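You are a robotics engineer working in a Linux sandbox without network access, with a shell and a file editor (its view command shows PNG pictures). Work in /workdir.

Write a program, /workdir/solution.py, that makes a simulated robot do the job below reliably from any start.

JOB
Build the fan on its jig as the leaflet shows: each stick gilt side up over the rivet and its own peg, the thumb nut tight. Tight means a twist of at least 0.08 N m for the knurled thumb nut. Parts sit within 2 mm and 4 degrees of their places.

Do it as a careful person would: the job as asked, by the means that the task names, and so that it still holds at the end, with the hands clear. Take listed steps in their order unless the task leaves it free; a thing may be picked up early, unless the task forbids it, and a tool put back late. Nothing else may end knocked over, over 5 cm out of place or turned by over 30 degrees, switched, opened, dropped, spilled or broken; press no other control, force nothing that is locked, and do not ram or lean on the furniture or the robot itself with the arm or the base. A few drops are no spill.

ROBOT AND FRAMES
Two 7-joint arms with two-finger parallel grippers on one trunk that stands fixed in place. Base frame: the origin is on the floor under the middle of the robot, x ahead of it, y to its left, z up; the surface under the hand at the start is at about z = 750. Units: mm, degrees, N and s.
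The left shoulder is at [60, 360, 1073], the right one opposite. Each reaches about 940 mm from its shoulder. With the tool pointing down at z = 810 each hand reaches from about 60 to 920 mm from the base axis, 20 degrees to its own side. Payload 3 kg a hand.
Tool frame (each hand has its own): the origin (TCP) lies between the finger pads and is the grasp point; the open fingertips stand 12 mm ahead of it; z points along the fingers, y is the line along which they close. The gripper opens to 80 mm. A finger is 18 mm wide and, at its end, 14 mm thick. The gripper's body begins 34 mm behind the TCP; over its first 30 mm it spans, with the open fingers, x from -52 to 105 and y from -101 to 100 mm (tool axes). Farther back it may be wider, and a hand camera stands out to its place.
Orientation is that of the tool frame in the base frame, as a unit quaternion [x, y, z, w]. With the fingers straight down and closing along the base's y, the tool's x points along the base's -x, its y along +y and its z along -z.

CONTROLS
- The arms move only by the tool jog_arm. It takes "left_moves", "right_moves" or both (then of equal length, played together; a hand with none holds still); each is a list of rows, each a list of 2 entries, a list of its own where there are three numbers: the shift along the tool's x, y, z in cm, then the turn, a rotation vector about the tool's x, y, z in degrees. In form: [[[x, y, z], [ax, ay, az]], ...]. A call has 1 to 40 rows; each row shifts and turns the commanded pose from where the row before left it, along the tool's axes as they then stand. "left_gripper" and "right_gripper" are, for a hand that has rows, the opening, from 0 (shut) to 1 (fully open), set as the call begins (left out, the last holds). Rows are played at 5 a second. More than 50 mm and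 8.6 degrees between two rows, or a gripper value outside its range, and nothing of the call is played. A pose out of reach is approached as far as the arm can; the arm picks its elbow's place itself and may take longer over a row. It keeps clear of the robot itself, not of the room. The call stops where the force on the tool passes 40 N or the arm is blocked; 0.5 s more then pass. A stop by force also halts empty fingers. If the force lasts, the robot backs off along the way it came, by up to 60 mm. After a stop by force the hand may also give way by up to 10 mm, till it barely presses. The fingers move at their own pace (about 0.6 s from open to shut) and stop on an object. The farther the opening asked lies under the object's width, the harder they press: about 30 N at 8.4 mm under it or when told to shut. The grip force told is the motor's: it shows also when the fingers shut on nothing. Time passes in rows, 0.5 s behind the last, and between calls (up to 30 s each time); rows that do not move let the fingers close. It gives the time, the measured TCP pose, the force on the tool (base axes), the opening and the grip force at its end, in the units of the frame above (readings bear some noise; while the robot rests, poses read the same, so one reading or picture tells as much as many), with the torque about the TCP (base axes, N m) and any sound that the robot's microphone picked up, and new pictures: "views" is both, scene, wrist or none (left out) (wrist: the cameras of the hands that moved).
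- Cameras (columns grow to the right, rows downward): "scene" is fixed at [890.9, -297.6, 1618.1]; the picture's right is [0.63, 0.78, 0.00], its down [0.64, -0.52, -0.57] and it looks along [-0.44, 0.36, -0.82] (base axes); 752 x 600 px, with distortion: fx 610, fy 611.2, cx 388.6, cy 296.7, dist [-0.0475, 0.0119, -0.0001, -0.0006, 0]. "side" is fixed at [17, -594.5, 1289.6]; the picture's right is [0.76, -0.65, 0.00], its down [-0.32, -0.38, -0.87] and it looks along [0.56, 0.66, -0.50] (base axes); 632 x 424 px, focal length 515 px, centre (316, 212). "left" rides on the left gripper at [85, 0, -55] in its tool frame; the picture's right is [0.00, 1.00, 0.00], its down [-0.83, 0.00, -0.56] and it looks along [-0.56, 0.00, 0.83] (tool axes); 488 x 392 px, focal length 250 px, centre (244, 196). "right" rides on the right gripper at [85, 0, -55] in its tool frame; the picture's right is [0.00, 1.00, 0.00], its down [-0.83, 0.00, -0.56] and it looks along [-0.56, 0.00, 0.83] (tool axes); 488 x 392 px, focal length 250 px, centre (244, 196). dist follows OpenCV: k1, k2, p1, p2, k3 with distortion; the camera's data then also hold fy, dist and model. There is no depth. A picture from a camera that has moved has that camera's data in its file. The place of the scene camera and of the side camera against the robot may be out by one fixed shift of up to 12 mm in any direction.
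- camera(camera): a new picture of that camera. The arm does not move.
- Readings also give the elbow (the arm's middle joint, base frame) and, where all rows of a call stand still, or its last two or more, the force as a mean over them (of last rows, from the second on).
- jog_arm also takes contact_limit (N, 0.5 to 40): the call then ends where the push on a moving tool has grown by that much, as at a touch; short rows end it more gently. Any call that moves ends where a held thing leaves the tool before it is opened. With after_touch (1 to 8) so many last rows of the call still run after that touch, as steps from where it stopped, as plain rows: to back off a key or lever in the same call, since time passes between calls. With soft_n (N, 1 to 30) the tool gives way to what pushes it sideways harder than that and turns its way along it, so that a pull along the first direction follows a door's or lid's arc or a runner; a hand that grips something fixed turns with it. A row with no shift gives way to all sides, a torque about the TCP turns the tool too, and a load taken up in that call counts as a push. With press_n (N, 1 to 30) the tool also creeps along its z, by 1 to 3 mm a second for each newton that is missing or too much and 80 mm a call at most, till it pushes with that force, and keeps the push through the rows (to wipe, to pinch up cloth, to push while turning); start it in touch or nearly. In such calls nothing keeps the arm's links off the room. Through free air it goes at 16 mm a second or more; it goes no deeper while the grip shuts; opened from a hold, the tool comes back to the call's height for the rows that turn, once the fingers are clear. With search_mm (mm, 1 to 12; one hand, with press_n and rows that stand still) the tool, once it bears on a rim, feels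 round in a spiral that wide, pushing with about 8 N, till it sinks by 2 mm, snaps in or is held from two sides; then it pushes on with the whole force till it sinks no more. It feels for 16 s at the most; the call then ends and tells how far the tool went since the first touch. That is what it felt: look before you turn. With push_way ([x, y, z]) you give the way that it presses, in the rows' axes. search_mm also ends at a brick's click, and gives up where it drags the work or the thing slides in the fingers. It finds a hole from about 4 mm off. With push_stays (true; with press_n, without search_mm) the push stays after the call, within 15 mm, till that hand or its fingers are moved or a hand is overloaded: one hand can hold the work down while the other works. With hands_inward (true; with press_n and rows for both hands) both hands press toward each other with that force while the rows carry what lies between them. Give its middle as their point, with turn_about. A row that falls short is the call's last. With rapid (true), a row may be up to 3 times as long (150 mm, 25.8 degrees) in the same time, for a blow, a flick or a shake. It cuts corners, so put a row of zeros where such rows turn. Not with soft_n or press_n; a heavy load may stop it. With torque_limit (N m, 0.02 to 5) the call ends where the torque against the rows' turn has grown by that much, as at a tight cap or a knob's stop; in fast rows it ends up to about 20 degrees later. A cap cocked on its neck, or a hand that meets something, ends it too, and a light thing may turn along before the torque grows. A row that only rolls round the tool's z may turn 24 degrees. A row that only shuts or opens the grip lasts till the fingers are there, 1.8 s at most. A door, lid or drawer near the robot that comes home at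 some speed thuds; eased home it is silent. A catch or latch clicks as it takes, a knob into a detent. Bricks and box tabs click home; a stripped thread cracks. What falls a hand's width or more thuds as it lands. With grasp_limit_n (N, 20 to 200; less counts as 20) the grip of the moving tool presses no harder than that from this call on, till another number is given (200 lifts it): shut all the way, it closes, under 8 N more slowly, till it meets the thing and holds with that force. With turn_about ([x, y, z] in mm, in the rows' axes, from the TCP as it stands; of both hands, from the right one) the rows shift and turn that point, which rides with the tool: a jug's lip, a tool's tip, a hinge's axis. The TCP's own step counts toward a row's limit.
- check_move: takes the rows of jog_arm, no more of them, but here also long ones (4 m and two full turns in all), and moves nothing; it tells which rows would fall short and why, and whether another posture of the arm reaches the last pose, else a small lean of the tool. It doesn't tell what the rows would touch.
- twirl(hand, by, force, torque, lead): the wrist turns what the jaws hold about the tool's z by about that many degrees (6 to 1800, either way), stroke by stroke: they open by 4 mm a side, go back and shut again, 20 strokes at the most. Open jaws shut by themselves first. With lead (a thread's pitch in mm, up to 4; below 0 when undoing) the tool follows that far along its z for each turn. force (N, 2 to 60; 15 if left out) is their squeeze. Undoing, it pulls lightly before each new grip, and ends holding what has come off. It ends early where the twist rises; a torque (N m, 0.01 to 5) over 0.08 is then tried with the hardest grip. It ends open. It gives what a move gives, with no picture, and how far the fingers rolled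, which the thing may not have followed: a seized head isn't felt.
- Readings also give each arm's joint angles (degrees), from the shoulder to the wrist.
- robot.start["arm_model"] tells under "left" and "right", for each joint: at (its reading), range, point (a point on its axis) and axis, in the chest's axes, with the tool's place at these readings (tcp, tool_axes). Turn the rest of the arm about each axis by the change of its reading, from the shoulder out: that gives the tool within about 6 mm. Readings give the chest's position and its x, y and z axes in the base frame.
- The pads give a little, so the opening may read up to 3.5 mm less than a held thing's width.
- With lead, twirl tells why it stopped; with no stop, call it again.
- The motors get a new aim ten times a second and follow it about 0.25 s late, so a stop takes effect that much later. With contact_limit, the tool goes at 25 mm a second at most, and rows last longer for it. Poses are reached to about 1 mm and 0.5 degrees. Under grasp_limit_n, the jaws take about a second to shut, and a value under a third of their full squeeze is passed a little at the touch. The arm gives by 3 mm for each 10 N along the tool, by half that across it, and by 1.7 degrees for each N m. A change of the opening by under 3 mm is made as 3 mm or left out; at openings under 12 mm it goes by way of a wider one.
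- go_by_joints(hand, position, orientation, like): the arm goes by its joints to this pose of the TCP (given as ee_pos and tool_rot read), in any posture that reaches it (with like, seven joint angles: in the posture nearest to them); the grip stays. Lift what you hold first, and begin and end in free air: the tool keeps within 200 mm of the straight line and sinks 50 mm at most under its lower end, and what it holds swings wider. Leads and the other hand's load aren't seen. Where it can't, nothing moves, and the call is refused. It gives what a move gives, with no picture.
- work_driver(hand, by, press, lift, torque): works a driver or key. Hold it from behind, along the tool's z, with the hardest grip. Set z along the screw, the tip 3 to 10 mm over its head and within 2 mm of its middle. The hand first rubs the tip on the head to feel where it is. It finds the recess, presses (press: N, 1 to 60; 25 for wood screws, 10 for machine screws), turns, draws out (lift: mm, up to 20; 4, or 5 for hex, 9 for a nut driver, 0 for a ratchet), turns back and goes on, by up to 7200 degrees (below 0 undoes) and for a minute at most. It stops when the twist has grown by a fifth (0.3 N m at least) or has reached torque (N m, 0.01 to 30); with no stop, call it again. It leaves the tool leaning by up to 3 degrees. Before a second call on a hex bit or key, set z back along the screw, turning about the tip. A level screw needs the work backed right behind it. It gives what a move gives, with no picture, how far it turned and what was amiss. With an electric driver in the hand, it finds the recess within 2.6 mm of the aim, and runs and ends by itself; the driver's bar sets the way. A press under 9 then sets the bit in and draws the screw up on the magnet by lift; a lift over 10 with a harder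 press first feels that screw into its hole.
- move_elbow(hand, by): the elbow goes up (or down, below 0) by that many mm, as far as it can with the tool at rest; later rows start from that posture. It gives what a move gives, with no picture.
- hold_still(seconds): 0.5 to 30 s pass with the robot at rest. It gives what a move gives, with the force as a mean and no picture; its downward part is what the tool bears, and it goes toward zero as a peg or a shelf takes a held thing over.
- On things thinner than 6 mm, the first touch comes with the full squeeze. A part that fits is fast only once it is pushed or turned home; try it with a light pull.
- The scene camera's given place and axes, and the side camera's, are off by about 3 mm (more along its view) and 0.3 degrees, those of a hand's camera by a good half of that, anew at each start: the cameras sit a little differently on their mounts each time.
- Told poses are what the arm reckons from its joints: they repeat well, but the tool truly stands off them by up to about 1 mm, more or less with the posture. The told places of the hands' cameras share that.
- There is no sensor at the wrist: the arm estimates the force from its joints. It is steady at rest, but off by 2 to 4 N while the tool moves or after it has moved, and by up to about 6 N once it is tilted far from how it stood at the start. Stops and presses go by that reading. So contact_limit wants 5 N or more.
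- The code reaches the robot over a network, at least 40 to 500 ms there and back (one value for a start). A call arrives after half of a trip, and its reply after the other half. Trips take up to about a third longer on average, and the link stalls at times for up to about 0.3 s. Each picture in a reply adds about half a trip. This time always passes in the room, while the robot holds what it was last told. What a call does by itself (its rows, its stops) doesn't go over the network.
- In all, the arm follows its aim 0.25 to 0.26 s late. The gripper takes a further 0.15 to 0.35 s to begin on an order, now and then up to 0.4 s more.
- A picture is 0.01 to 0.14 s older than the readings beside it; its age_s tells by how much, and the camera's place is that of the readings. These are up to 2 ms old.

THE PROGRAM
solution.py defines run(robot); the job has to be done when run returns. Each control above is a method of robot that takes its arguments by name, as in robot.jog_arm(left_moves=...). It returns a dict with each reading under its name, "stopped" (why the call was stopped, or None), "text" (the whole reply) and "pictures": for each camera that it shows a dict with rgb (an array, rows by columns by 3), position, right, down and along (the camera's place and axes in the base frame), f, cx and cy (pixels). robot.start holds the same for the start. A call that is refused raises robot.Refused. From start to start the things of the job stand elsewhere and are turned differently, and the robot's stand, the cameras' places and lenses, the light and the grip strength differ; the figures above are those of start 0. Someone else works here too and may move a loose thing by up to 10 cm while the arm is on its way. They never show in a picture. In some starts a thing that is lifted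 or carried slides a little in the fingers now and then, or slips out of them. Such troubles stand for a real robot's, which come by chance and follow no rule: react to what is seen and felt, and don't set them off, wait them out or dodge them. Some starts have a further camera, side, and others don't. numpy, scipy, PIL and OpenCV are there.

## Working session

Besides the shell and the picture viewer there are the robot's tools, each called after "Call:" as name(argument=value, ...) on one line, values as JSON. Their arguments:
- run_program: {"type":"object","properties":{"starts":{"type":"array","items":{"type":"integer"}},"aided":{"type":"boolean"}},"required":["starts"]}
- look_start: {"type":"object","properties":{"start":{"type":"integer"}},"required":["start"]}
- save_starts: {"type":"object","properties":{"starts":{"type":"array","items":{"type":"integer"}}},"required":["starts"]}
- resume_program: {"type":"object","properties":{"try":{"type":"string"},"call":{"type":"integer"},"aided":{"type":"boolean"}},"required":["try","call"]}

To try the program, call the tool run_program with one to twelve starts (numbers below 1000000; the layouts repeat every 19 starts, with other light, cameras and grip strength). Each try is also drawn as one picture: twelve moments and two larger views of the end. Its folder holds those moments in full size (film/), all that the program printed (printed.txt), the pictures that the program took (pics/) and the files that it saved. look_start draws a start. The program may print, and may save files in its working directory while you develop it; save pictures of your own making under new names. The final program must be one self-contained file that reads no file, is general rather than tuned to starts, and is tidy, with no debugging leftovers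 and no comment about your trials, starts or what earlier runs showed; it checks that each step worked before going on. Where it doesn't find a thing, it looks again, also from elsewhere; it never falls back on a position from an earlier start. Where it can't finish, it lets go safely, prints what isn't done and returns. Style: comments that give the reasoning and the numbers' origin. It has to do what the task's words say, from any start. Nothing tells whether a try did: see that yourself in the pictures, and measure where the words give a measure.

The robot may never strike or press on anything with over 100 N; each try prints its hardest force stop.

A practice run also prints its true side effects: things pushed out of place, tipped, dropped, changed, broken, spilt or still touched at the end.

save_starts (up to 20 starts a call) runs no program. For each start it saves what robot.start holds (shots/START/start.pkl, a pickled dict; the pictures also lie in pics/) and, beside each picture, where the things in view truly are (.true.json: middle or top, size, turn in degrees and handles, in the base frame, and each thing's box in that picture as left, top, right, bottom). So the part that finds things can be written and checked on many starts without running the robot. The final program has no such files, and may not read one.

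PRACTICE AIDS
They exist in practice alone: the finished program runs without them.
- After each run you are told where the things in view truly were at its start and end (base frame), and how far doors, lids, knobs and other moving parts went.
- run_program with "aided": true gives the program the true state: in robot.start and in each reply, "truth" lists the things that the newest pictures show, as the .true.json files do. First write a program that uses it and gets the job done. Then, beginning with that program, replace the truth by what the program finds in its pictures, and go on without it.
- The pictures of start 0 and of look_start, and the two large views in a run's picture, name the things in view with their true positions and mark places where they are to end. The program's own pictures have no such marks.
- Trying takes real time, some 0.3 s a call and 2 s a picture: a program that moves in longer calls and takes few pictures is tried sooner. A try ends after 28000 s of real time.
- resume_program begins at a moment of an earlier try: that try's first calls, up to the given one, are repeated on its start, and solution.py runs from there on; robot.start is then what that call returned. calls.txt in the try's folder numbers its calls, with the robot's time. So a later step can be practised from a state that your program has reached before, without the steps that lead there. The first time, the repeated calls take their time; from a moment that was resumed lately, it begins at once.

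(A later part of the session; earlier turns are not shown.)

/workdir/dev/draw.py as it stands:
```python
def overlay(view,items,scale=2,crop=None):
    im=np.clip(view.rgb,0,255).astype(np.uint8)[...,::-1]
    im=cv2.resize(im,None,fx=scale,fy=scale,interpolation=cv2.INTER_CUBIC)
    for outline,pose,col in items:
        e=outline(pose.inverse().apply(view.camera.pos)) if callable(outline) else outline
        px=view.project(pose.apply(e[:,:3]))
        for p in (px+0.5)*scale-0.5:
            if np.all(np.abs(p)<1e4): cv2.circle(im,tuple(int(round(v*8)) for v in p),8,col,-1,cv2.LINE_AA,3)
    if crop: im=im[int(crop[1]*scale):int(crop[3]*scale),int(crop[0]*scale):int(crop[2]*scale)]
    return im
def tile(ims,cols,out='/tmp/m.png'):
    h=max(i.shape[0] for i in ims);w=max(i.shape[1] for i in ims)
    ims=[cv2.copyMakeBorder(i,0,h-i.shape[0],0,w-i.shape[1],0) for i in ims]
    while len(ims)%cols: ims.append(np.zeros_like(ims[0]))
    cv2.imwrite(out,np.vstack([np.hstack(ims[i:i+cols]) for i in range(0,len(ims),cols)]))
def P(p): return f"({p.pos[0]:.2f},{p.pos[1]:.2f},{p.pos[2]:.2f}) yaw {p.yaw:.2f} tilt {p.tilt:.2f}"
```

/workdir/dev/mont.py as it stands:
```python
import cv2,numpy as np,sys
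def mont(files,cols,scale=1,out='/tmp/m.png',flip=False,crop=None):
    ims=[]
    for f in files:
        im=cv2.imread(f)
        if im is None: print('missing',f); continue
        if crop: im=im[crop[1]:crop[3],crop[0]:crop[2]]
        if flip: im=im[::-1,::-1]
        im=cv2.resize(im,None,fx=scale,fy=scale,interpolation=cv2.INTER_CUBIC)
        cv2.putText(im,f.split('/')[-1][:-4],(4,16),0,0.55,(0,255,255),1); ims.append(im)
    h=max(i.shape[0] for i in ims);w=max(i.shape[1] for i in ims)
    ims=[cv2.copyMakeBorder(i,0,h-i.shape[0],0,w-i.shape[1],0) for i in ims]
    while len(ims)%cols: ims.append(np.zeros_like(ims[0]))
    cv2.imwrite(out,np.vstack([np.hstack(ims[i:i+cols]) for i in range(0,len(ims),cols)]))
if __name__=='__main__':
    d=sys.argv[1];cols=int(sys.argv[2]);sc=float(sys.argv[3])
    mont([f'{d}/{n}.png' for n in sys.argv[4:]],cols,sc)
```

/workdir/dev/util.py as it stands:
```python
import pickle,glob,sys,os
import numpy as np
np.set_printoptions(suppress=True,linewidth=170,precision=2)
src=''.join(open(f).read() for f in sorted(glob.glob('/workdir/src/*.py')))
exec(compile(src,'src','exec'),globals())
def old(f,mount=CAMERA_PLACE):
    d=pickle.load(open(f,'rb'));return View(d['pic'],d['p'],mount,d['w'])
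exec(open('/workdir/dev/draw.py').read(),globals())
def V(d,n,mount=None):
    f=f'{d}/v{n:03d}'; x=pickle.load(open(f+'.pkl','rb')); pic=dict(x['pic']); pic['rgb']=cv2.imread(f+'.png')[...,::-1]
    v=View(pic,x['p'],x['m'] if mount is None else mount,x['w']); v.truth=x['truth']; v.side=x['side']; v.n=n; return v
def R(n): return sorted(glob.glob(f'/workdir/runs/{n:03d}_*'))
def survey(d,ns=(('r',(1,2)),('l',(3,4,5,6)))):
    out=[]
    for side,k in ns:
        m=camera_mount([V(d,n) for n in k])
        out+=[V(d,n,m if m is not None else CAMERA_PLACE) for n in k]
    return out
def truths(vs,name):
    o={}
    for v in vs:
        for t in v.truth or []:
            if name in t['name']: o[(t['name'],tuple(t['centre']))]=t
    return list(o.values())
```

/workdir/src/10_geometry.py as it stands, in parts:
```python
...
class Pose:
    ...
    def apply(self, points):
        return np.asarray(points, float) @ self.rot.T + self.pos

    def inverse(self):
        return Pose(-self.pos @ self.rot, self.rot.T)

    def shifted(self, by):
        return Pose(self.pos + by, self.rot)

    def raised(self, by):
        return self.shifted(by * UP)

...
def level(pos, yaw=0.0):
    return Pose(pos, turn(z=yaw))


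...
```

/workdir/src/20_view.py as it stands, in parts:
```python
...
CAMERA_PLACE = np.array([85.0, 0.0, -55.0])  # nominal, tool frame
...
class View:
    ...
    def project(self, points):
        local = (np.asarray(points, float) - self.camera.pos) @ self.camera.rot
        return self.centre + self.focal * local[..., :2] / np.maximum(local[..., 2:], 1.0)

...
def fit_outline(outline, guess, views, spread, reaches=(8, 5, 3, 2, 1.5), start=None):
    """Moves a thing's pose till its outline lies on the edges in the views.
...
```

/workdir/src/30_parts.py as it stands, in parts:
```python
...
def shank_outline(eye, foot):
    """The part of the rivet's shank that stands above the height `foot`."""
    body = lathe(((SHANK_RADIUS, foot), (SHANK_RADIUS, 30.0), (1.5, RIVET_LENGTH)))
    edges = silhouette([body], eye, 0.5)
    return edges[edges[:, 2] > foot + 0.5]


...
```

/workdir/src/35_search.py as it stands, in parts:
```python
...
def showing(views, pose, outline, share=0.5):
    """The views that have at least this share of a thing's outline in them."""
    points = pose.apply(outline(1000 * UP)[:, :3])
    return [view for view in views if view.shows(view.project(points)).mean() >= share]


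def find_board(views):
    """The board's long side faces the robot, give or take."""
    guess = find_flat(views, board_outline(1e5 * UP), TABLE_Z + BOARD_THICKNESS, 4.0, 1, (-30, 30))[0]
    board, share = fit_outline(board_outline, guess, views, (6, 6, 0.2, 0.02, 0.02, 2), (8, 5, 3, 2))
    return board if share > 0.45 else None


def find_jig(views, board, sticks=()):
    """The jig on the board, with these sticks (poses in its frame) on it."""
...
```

```bash
cd /workdir; cat runs/021_start41/log.txt | cut -c1-260 | tail -75; python3 dev/mont.py runs/021_start41 2 1.6 v013 v014 v015 v017
```

```text
PICK rivet left (349.81,95.89,786.89) yaw 90.00 tilt 180.00 (-90.0, array([ 0.,  0., -0.])) 20.0
    l t=42.5 [350.4  95.6 835.4] h -89.8 sw [-0.08 -0.24] w 32.3 gf 0.1 f [ 2.3  1.2 -2. ] q7 -44.2 
    l t=43.5 [350.4  95.6 835.3] h -89.8 sw [-0.08 -0.24] w 32.3 gf 0.1 f [ 2.1  1.3 -1.8] q7 -44.2 
  look v009
  seen (350.05,95.62,759.13) yaw 45.17 tilt 1.39 0.97
  TRUE fan rivet [350.0, 96.0, 775.0] -46.0 0 [759.0, 791.0]
    l t=44.9 [349.6  96.8 802.8] h -89.8 sw [0.08 0.24] w 32.3 gf 0.0 f [ 1.4 -0.5  0.3] q7 -36.4 
    l t=47.0 [349.9  95.8 803. ] h -89.9 sw [0.08 0.4 ] w 32.3 gf 0.0 f [ 0.9 -0.6 -0.4] q7 -36.4 
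    l t=49.6 [350.   95.6 786.4] h -89.9 sw [0.08 0.24] w 32.3 gf 0.0 f [1.1 0.1 0.2] q7 -33.4 
    l t=52.1 [350.   95.6 786.4] h -89.8 sw [0.08 0.41] w 4.2 gf 28.2 f [1.  0.1 0.1] q7 -33.4 
    l t=53.6 [350.2  95.8 801.4] h -89.8 sw [0.08 0.41] w 4.2 gf 27.7 f [ 0.8 -0.1 -0.8] q7 -36.0 
    l t=57.0 [411.5  49.9 837.4] h -45.2 sw [-0.06 -0.15] w 4.2 gf 28.0 f [ 1.4 -0.4  1.1] q7 2.0 
    l t=58.1 [411.5  49.9 837.5] h -45.2 sw [-0.06 -0.15] w 4.2 gf 28.0 f [ 1.6 -0.6  1.1] q7 2.0 
  look v010
  held (-0.18,0.02,27.27) yaw 44.99 tilt 178.28 -> (-0.02,-0.09,27.09) yaw 45.92 tilt 177.98 0.97
  jig (412.90,49.97,760.46) yaw -0.17 tilt 0.09 0.97
    l t=59.5 [413.4  49.6 808.5] h -44.3 sw [-0.11 -0.04] w 4.2 gf 27.9 f [ 1.1 -1.3 -0.8] q7 4.9 
    l t=61.5 [412.6  50.6 808.5] h -44.3 sw [-0.11 -0.04] w 4.2 gf 28.0 f [ 2.5 -2.1  0.1] q7 5.0 
    l t=63.6 [412.7  49.8 808.1] h -44.6 sw [-0.11 -0.04] w 4.2 gf 28.0 f [ 1.3 -0.6 -1.2] q7 4.9 
    l t=65.6 [413.   50.  800.3] h -44.6 sw [-0.15  0.06] w 4.2 gf 28.0 f [ 0.9 -0.7 -0.2] q7 5.5 stopped in row 6 (left hand): the force on the tool changed by as much as was asked; the commanded pose now lies on the row's line, as far along as the tool got
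  seat [-0.07 -0.    1.24] True
    l t=67.9 [413.   50.  800.3] h -44.6 sw [-0.15  0.06] w 32.3 gf 0.2 f [ 0.8 -0.7 -1. ] q7 5.5 
    l t=69.5 [412.8  49.8 839.9] h -44.6 sw [-0.04  0.11] w 32.3 gf 0.1 f [ 1.2  1.  -0.2] q7 2.5 
    l t=70.6 [412.8  49.8 839.8] h -44.6 sw [-0.15  0.06] w 32.3 gf 0.1 f [ 1.2  0.9 -0.2] q7 2.5 
  look v011
  jig (412.77,49.91,760.57) yaw -0.16 tilt 0.13 0.91
RIVET (-0.87,-0.26,-1.86) yaw -0.01 tilt 1.20 0.98
  TRUE fan rivet [413.0, 50.0, 789.0] 0.0 0 [773.0, 805.0]
    l t=76.3 [371.5 308.2 829. ] h 90.0 sw [-4.05  0.32] w 32.3 gf 0.1 f [ 1.  -0.7 -0.5] q7 102.2 
    l t=77.4 [371.5 308.2 829. ] h 90.0 sw [-4.05  0.32] w 32.3 gf 0.1 f [ 1.1 -0.8 -0.3] q7 102.2 
  look v012
STICK guard left (373.04,264.51,772.35) yaw 89.81 tilt 2.47 0.98
    l t=78.8 [373.  308.6 792. ] h 89.5 sw [-2.68  0.39] w 32.3 gf 0.1 f [2.3 0.6 0.3] q7 98.3 
    l t=80.4 [373.1 308.6 780.9] h 89.5 sw [-2.68  0.39] w 32.3 gf 0.1 f [ 2.2  0.3 -0.4] q7 98.2 
    l t=82.7 [373.1 308.6 780.9] h 89.5 sw [-2.68  0.39] w 13.4 gf 28.2 f [ 2.1  0.2 -0.3] q7 98.2 
    l t=84.1 [373.2 308.7 790.7] h 89.5 sw [-2.68  0.39] w 13.4 gf 28.3 f [ 2.9  0.4 -1.8] q7 98.1 
    l t=87.0 [459.9 117.8 825.4] h 55.5 sw [ 0.1  -0.05] w 13.4 gf 28.0 f [-0.6  0.  -0.7] q7 91.1 
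    l t=88.0 [459.9 117.8 825.4] h 55.5 sw [ 0.1  -0.05] w 13.4 gf 28.0 f [-0.6 -0.1 -0.6] q7 91.1 
  look v013
  held [44.09 -0.05  8.57] [2.45 0.04 0.07] 0.98
    l t=89.4 [444.9  97.9 824.7] h 56.1 sw [-2.51  0.17] w 13.4 gf 28.0 f [1.6 0.2 0. ] q7 94.9 
    l t=90.4 [445.   98.  824.6] h 56.1 sw [-2.51  0.17] w 13.4 gf 28.1 f [ 1.5  0.2 -0.1] q7 94.9 
  look v014
  held [44.19 -0.01  8.41] [2.54 0.11 0.04] 0.98
  jig (412.97,49.86,760.29) yaw -0.25 tilt 0.18 0.94
  rivet [0.42 0.57 0.  ] 0.86
  rivet [-0.62  0.6  -0.  ] 0.91
  rivet [0.43 0.55 0.01] 0.67
    l t=91.9 [437.6  87.7 820. ] h 55.6 sw [-2.82 -0.2 ] w 13.4 gf 28.1 f [ 2.1 -0.2 -0.2] q7 97.5 
    l t=93.9 [438.1  87.5 820.1] h 55.3 sw [-2.1  -0.06] w 13.4 gf 28.4 f [ 1.4 -0.8 -0.4] q7 96.6 
    l t=96.0 [437.6  86.9 819.8] h 55.5 sw [-2.1  -0.06] w 13.4 gf 28.2 f [ 1.   0.1 -0.4] q7 97.0 
    l t=98.5 [438.   86.5 805.8] h 55.5 sw [-2.1  -0.06] w 13.4 gf 28.1 f [3.8 0.1 1.3] q7 97.6 
    l t=99.6 [438.   86.6 805.8] h 55.5 sw [-2.1  -0.06] w 13.4 gf 28.2 f [3.4 0.2 1.3] q7 97.6 
  look v015
  held [44.01  0.19  5.5 ] [ 2.67  4.81 -0.36] 0.97
TRIAL 0 0 15 aimed [-0.44 -0.1  -3.1 ] now [-0.26  0.21 -0.2 ] rivet [-0.91  0.78] 0.94 pitch 4.68 yaw -0.7
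    l t=101.2 [437.4  87.3 821.8] h 55.5 sw [-2.1  -0.06] w 13.4 gf 28.0 f [ 1.1 -0.6 -0.7] q7 96.8 
    l t=102.5 [436.8  85.6 820.9] h 56.3 sw [-2.75 -4.9 ] w 13.4 gf 28.1 f [ 0.8 -0.4  0.3] q7 107.9 
    l t=104.6 [435.6  84.9 820.3] h 56.0 sw [-2.74 -4.91] w 13.4 gf 28.7 f [ 1.6  1.4 -0.5] q7 107.7 
    l t=106.6 [436.2  85.5 820.3] h 56.2 sw [-2.64 -4.96] w 13.4 gf 28.6 f [ 1.4  0.9 -0.1] q7 107.7 
    l t=109.1 [437.6  86.1 806.7] h 56.1 sw [-2.59 -4.85] w 13.4 gf 28.1 f [1.4 0.4 0.4] q7 108.3 
    l t=110.2 [437.6  86.2 806.7] h 56.1 sw [-2.59 -4.85] w 13.4 gf 27.7 f [1.7 0.2 0.4] q7 108.3 
  look v016
  held [43.59  0.24  2.57] [ 2.27  9.59 -0.5 ] 0.95
TRIAL 0 1 16 aimed [-0.2  -0.29 -2.98] now [-0.02 -0.1  -0.03] rivet [-0.8   0.58] 1.0 pitch 4.78 yaw -0.27
    l t=111.8 [436.3  85.8 822.4] h 56.2 sw [-2.64 -4.96] w 13.4 gf 27.6 f [ 1.5 -0.3 -1. ] q7 107.4 
    l t=113.1 [435.7  85.6 821.1] h 56.1 sw [-2.71 -9.74] w 13.4 gf 27.8 f [ 3.   0.  -0.6] q7 116.6 
    l t=115.2 [436.5  84.  821.1] h 56.3 sw [-1.85 -9.29] w 13.4 gf 27.9 f [ 2.4 -0.2 -0.8] q7 115.2 
    l t=117.2 [435.8  84.9 821.2] h 56.0 sw [-1.78 -9.45] w 13.4 gf 28.2 f [ 2.7 -0.9  0.2] q7 115.0 
    l t=119.8 [437.4  86.1 807.3] h 56.5 sw [-1.93 -9.64] w 13.4 gf 28.3 f [ 1.4 -0.1  1.9] q7 114.2 
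    l t=120.9 [437.4  86.1 807.3] h 56.5 sw [-1.93 -9.64] w 13.4 gf 28.1 f [ 1.4 -0.1  1.6] q7 114.2 
  look v017
  held [43.08  0.21 -0.45] [ 2.04 14.35 -0.55] 0.93
TRIAL 0 2 17 aimed [ 0.45 -0.31 -2.96] now [ 0.45 -0.23  0.1 ] rivet [0.33 0.08] 0.94 pitch 4.76 yaw 0.14
    l t=122.5 [435.9  84.9 822.9] h 56.5 sw [-2.03 -9.59] w 13.4 gf 27.7 f [ 2.8 -0.3  0.4] q7 113.6 
```

View /tmp/m.png

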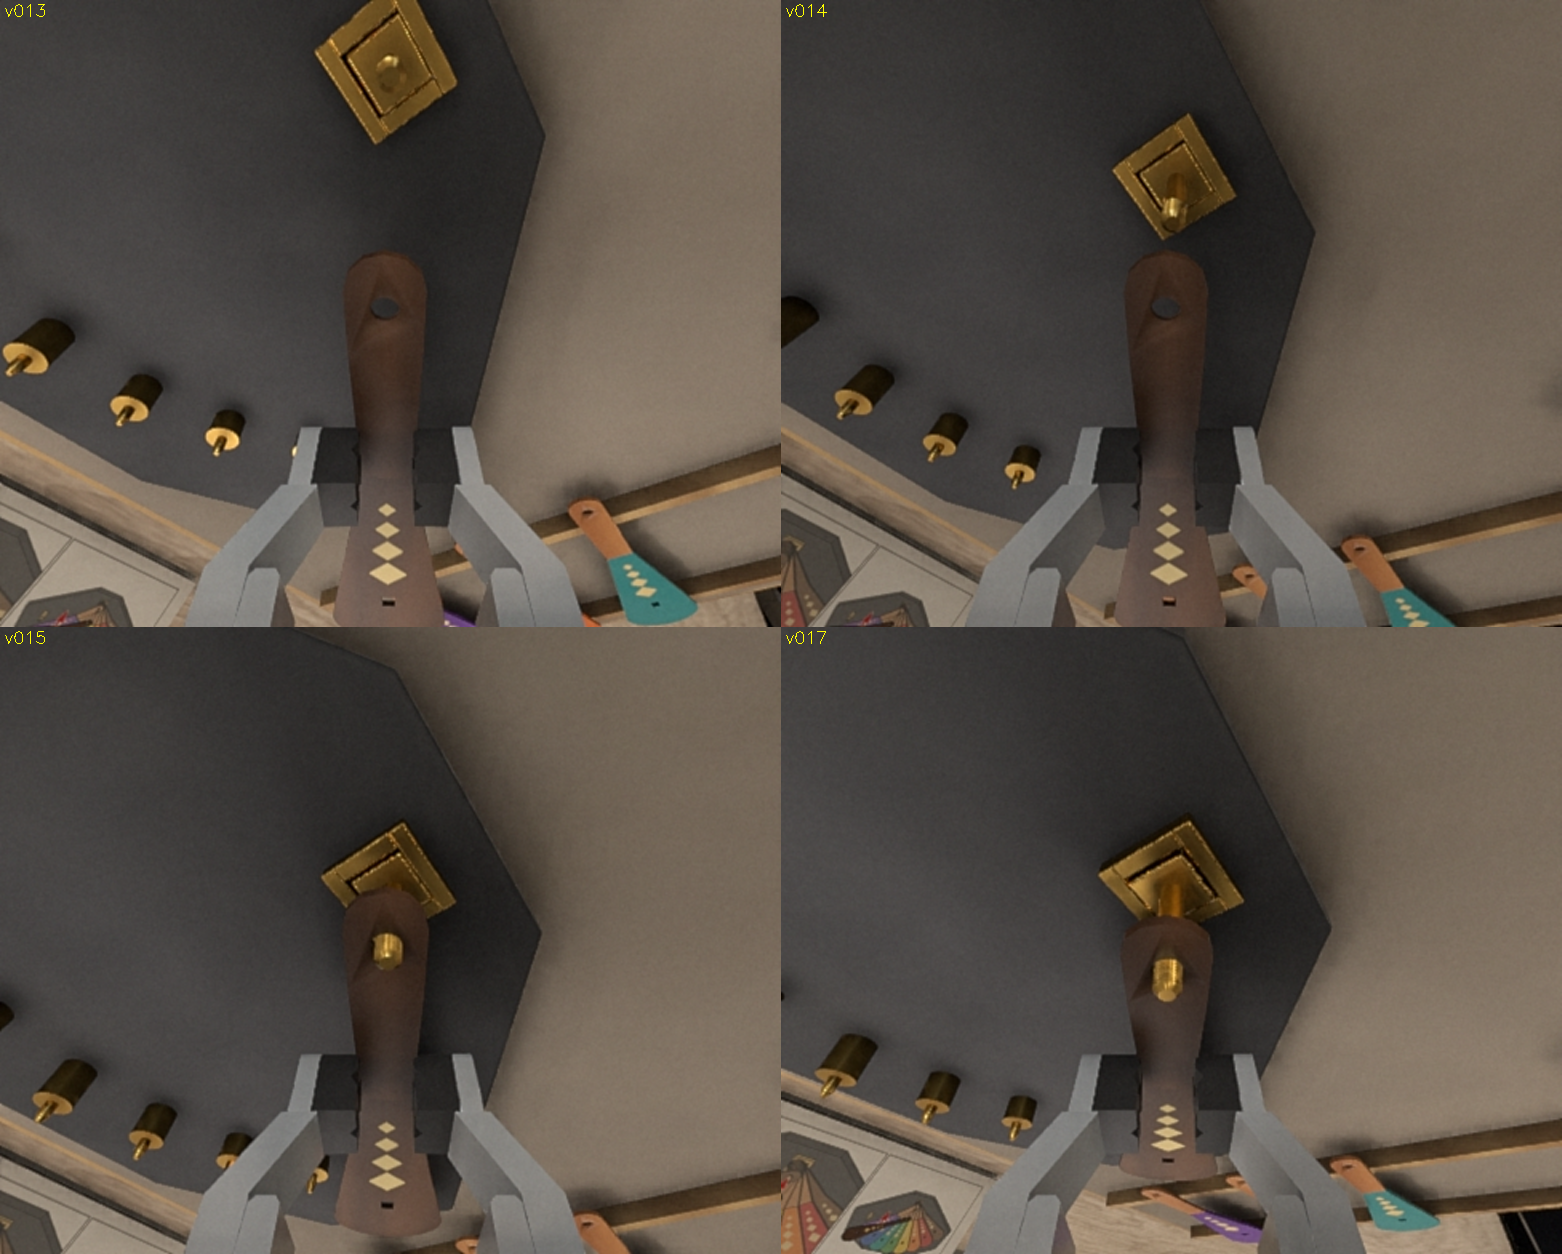

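```bash
cd /workdir; cat > /tmp/a.py <<'E'
exec(open('/workdir/dev/util.py').read())
def log(*a): print(*a)
d='runs/021_start41'
vs={n:V(d,n) for n in (11,13,14,15,16,17)}
jig0=level((412.97,49.86,760.29),-0.25)
ims=[]
for n,v in vs.items():
    px=v.project(jig0.apply((0,0,36)))
    c=(px[0]-32,px[1]-34,px[0]+32,px[1]+30); c=tuple(max(0,int(a)) for a in c)
    ims.append(overlay(v,[],8,c))
    print(n,v.camera.pos, v.side, v.tool.inverse().apply(v.camera.pos))
tile(ims,3)
E
python3 /tmp/a.py
```

```text
11 [351.55 112.   896.06] left [ 87.33   1.22 -56.2 ]
13 [409.73  46.44 881.76] left [ 87.33   1.22 -56.2 ]
14 [393.3   27.86 881.11] left [ 87.33   1.22 -56.2 ]
15 [385.77  16.54 861.92] left [ 87.33   1.22 -56.2 ]
16 [383.51  12.03 855.26] left [ 87.33   1.22 -56.2 ]
17 [382.32   8.13 848.2 ] left [ 87.33   1.22 -56.2 ]
```

View /tmp/m.png

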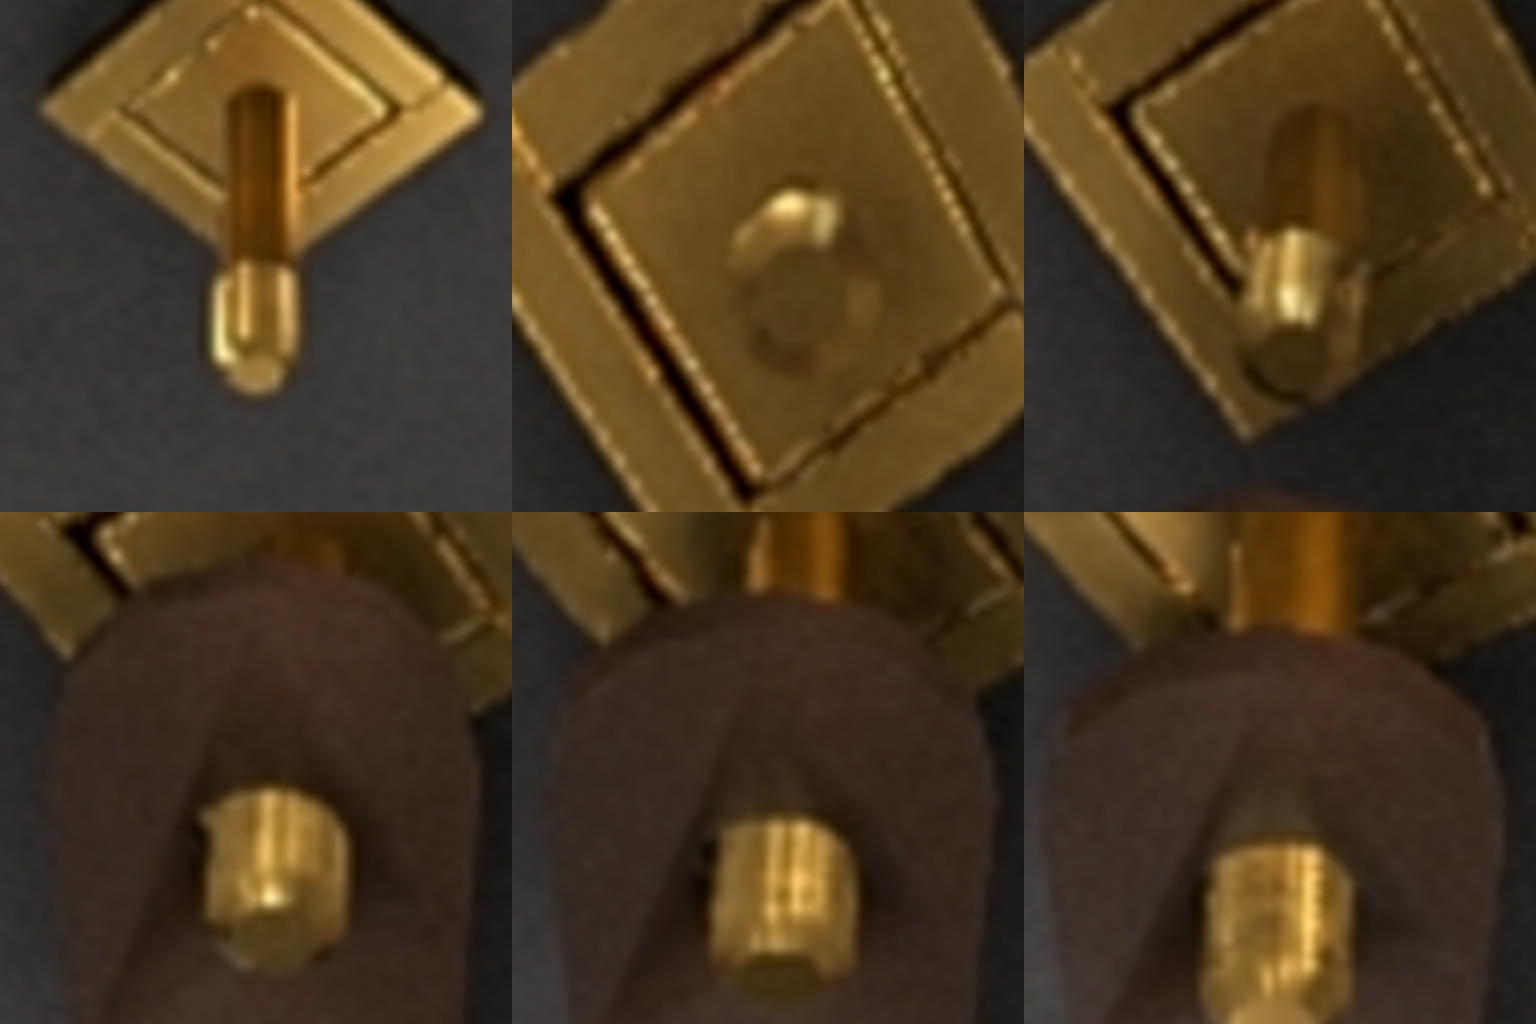

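```bash
cd /workdir; grep -h "SURVEY" runs/021_start41/log.txt | cut -c1-600; ls runs/020_start39; head -c 1500 runs/020_start39/log.txt; cat dev/x7.py | head -50
```

```text
SURVEY (466.69,48.97,759.04) yaw -0.09 tilt 0.02 (412.04,49.19,761.18) yaw -0.10 tilt 0.08 ['red', 'yellow', 'blue', 'green', 'teal', 'purple', 'guard', 'guard', 'orange'] [array([349.79,  94.86, 765.5 ]), array([319.77, 206.4 , 765.5 ])] [array([ 87.33,   1.22, -56.2 ]), array([ 83.36,  -0.04, -55.28])]
calls.txt
film
film.png
log.txt
pics
printed.txt
room.pkl
solution.py
v001.pkl
v001.png
v002.pkl
v002.png
v003.pkl
v003.png
v004.pkl
v004.png
v005.pkl
v005.png
v006.pkl
v006.png
v007.pkl
v007.png
v008.pkl
v008.png
    l t=0.0 [ 639.3  271.6 1004.8] h 0.2 sw [0. 0.] w 80.0 gf 0.0 f [0. 0. 0.] q7 9.3 
    r t=0.0 [ 490.8 -193.4 1065.9] h 0.0 sw [0. 0.] w 80.0 gf 0.0 f [0. 0. 0.] q7 19.2 
    r t=2.2 [ 659.2 -220.   997. ] h 0.1 sw [ 0.04 34.3 ] w 80.0 gf 0.1 f [ 0.6  0.8 -0.5] q7 11.9 
    r t=3.4 [ 659.  -220.1  997. ] h 0.1 sw [ 0.04 34.3 ] w 80.0 gf 0.1 f [ 0.6  0.5 -0.3] q7 11.9 
  look v001
    r t=5.8 [ 459.1 -219.3  995.7] h 0.1 sw [ 0.04 34.3 ] w 80.0 gf 0.0 f [0.7 0.7 0.3] q7 12.5 
    r t=7.0 [ 459.3 -219.3  995.6] h 0.1 sw [ 0.04 34.3 ] w 80.0 gf 0.0 f [0.7 0.8 0.3] q7 12.5 
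  look v002
    l t=9.3 [658.9 419.7 996.1] h -0.4 sw [ 0.01 34.33] w 80.0 gf 0.0 f [ 2.6 -2.5 -0.4] q7 -5.4 
    l t=10.5 [658.9 419.7 996.2] h -0.4 sw [ 0.01 34.19] w 80.0 gf 0.0 f [ 2.9 -2.6 -0.3] q7 -5.4 
  look v003
    l t=13.5 [661.4 100.  997.6] h 0.5 sw [ 0.14 34.19] w 80.0 gf 0.0 f [ 3.1 -1.6  0.6] q7 22.8 
    l t=14.7 [661.3 100.1 997.5] h 0.5 sw [ 0.14 34.19] w 80.0 gf 0.1 f [ 3.  -1.5  0.6] q7 22.8 
  look v004
    l t=17.1 [459.4 100.6 996.7] h -0.1 sw [-0.38 34.19] w 80.0 gf 0.0 f [ 3.6 -0.8  1.3] q7 22.7 
    l t=18.3 [459.6 100.6 996.6] h -0.1 sw [-0.39 34.33] w 80.0 gf 0.0 f [ 3.6 -0.9  1.3] q7 22.7 
  look v005
    l t=21.2 [460.4 420.1 998.1] h 0.0 sw [ 0.23 34.33] w 80.0 gf 0.2 f [ 3.8 -2.8  0.5] q7 -5.2 
    l t=22.5 [460.5 419.8 998.2] h 0.0 sw [ 0.23 34.33] w 80.0 gf 0.0 f [ 3.9 -2.9  0.6] q7 -5.2 
  look v006
SURVEY (467.38,50.22,758.50) yaw 0.08 tilt 0.01 (412.28,49.84,759.47) yadef run(robot):
    H=Hand(robot,'left'); Hand.note=_note
    H.jog([row((0,0,2))]*2+[row(spin=(0,0,-20))]*11+[STILL]*2)
    H.set_opening(0)
    h0=heading_and_swing(H.pose.rot)[0]; tot=0
    def rep(tag):
        r=H.reply
        n=true('nut')[0]; 
        log(tag,tot,round(wrap(h0-heading_and_swing(H.pose.rot)[0]-tot)+tot,1),r['left_wrist_torque'],H.force,H.opening,H.joints[6],'nut',n['yaw'],n['foot_top_z'],[ (x['yaw']) for x in true('rivet')+true('jig')],H.stopped or '',[l for l in r['text'].split('\n') if not l.startswith(('left','right','chest','time','pic'))][:3])
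    H.look(); rep('start')
    for step in [20]*9+[10]*6+[5]*14:
        tot+=step; H.jog([row(spin=(0,0,step))]+[STILL]*2,views='wrist'); 
        if H.reply.get('truth'): TRUTH['now']=H.reply['truth']
        rep('turn')
```

```bash
cd /workdir; cat > /tmp/a.py <<'E'
exec(open('/workdir/dev/util.py').read())
def log(*a): pass
for d in R(17)+R(18)+R(19)+R(20)+R(21):
    try: vs=survey(d)
    except Exception as e: print(d,e); continue
    t=truths(vs,'jig')
    b=find_board(vs); j=find_jig(vs,b)
    out=[]
    for side in ('left','right'):
        own=showing([v for v in vs if v.side==side],j,jig_outline,0.3)
        if own:
            jj,s=fit_outline(jig_outline,j,own,(4,4,5,.05,.05,2)); out.append(f'{side}{len(own)} z {jj.pos[2]:.2f}')
        own=[v for v in vs if v.side==side]
        bb,s=fit_outline(board_outline,b,own,(6,6,5,.02,.02,2),(5,3,2)); out.append(f'b {bb.pos[2]:.2f}')
    print(d[-12:],[v.tool.inverse().apply(v.camera.pos)-CAMERA_PLACE for v in (vs[2],vs[0])],out)
E
python3 /tmp/a.py
```

```text
s/017_start0 [array([-0.56,  0.03,  1.25]), array([0.04, 0.48, 1.51])] ['left3 z 761.04', 'b 759.05', 'right1 z 759.88', 'b 757.66']
/018_start20 [array([-1.97,  0.46,  1.15]), array([0.2 , 1.44, 2.8 ])] ['left2 z 759.86', 'b 757.73', 'right2 z 759.52', 'b 758.01']
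/018_start21 [array([-1.35,  1.53,  1.44]), array([1.69, 0.52, 0.47])] ['left2 z 760.31', 'b 758.58', 'right2 z 759.73', 'b 758.49']
/018_start22 [array([-1.99,  0.08,  1.67]), array([-1.36,  0.35,  0.58])] ['left2 z 759.65', 'b 757.89', 'right2 z 759.87', 'b 757.79']
/018_start23 [array([-1.  ,  0.06,  0.91]), array([1.38, 0.38, 0.78])] ['left3 z 760.69', 'b 758.97', 'right1 z 759.79', 'b 757.76']
/018_start24 [array([-2.23, -0.04,  3.22]), array([ 0.11, -1.06, -4.22])] ['left2 z 760.29', 'b 758.53', 'right2 z 758.96', 'b 757.30']
/018_start25 [array([-0.8 ,  0.54,  0.81]), array([ 0.4 ,  0.13, -0.31])] ['left3 z 759.84', 'b 758.17', 'right2 z 759.58', 'b 758.56']
/018_start26 [array([-0.89,  1.28, -0.22]), array([-2.3 , -0.17,  0.25])] ['left2 z 760.07', 'b 757.87', 'right2 z 760.08', 'b 757.89']
/018_start27 [array([ 1.39, -0.59, -1.59]), array([-3.04, -0.69,  1.1 ])] ['left3 z 759.66', 'b 757.87', 'right1 z 759.89', 'b 756.99']
/018_start28 [array([ 0.04,  1.01, -1.36]), array([-0.33, -2.91,  0.16])] ['left2 z 760.34', 'b 758.45', 'right2 z 761.89', 'b 758.43']
/019_start29 [array([ 1.07, -0.99, -0.84]), array([-0.7 , -1.68,  0.04])] ['left2 z 760.39', 'b 758.41', 'right2 z 760.33', 'b 757.56']
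/019_start30 [array([ 1.12,  0.43, -4.49]), array([-0.33,  1.32, -2.47])] ['left3 z 759.53', 'b 757.47', 'right1 z 760.13', 'b 757.61']
/019_start31 [array([ 0.78, -0.69,  0.49]), array([ 0.97,  0.94, -0.21])] ['left2 z 760.29', 'b 758.59', 'right2 z 759.68', 'b 758.05']
/019_start32 [array([ 0.63, -0.08,  1.13]), array([ 0.32,  1.02, -0.8 ])] ['left2 z 760.07', 'b 758.27', 'right2 z 761.90', 'b 758.20']
/019_start33 [array([ 0.13,  0.24, -0.41]), array([-1.8 , -0.5 ,  1.07])] ['left3 z 760.20', 'b 757.96', 'right1 z 761.65', 'b 758.66']
/019_start34 [array([-2.51,  1.52,  3.11]), array([ 1.33, -0.35, -1.26])] ['left2 z 760.87', 'b 759.27', 'right2 z 759.68', 'b 757.57']
/019_start35 [array([-2.93,  2.35,  2.74]), array([ 2.01,  0.71, -0.87])] ['left2 z 761.03', 'b 758.41', 'right2 z 760.54', 'b 758.15']
/019_start36 [array([ 1.56,  1.26, -1.65]), array([-0.7 , -0.32, -1.13])] ['left2 z 759.88', 'b 758.04', 'right2 z 761.00', 'b 758.00']
/019_start37 [array([-0.93, -0.63,  0.82]), array([-1.23, -0.37,  0.35])] ['left4 z 760.38', 'b 757.94', 'b 757.85']
/020_start39 [array([0.04, 0.76, 1.81]), array([ 0.96, -1.26, -0.1 ])] ['left2 z 760.18', 'b 758.03', 'right2 z 758.97', 'b 757.53']
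/020_start46 [array([-3.67, -0.06,  3.82]), array([ 0.3 ,  1.27, -0.28])] ['left3 z 760.35', 'b 758.36', 'right1 z 760.20', 'b 757.57']
/020_start50 [array([ 1.96,  1.23, -1.41]), array([-0.36,  0.32, -0.86])] ['left2 z 760.59', 'b 758.65', 'right2 z 759.87', 'b 757.82']
/020_start55 [array([-0.57, -1.75,  4.09]), array([-1.83, -0.85,  0.4 ])] ['left2 z 760.09', 'b 758.36', 'right2 z 760.73', 'b 758.49']
/021_start41 [array([ 2.33,  1.22, -1.2 ]), array([-1.64, -0.04, -0.28])] ['left2 z 761.32', 'b 759.14', 'right2 z 760.15', 'b 757.35']
```

```bash
cd /workdir; cat > /tmp/a.py <<'E'
exec(open('/workdir/dev/util.py').read())
def log(*a): print(*a)
d='runs/021_start41'
vs={n:V(d,n) for n in (11,13,14,15,16,17)}
jig0=level((412.9,49.9,760.4),-0.25)
seat=jig0.raised(14)
ims=[]
for n,v in vs.items():
    foot=4.5 if n<15 else 26.7
    r,s=fit_outline(lambda e:shank_outline(e,foot),seat.shifted((-0.6,0.3,0)),[v],(.7,.7,.05,.05,.05,.05),(2,1.5))
    print(n,(seat.inverse()@r).pos,s)
    px=v.project(jig0.apply((0,0,38)))
    c=(px[0]-24,px[1]-26,px[0]+24,px[1]+26); c=tuple(max(0,int(a)) for a in c)
    ims.append(overlay(v,[(lambda e:shank_outline(e,foot),r,(0,255,0))],10,c))
tile(ims,3)
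E
python3 /tmp/a.py
```

```text
11 [-1.32  0.77 -0.01] 0.9752066115702479
13 [-0.88  0.15  0.  ] 0.8099173553719008
14 [-0.58  0.52 -0.  ] 0.9230769230769231
15 [-0.73  0.14  0.  ] 0.9090909090909091
16 [-0.51  0.11  0.  ] 1.0
17 [0.12 0.34 0.  ] 0.78125
```

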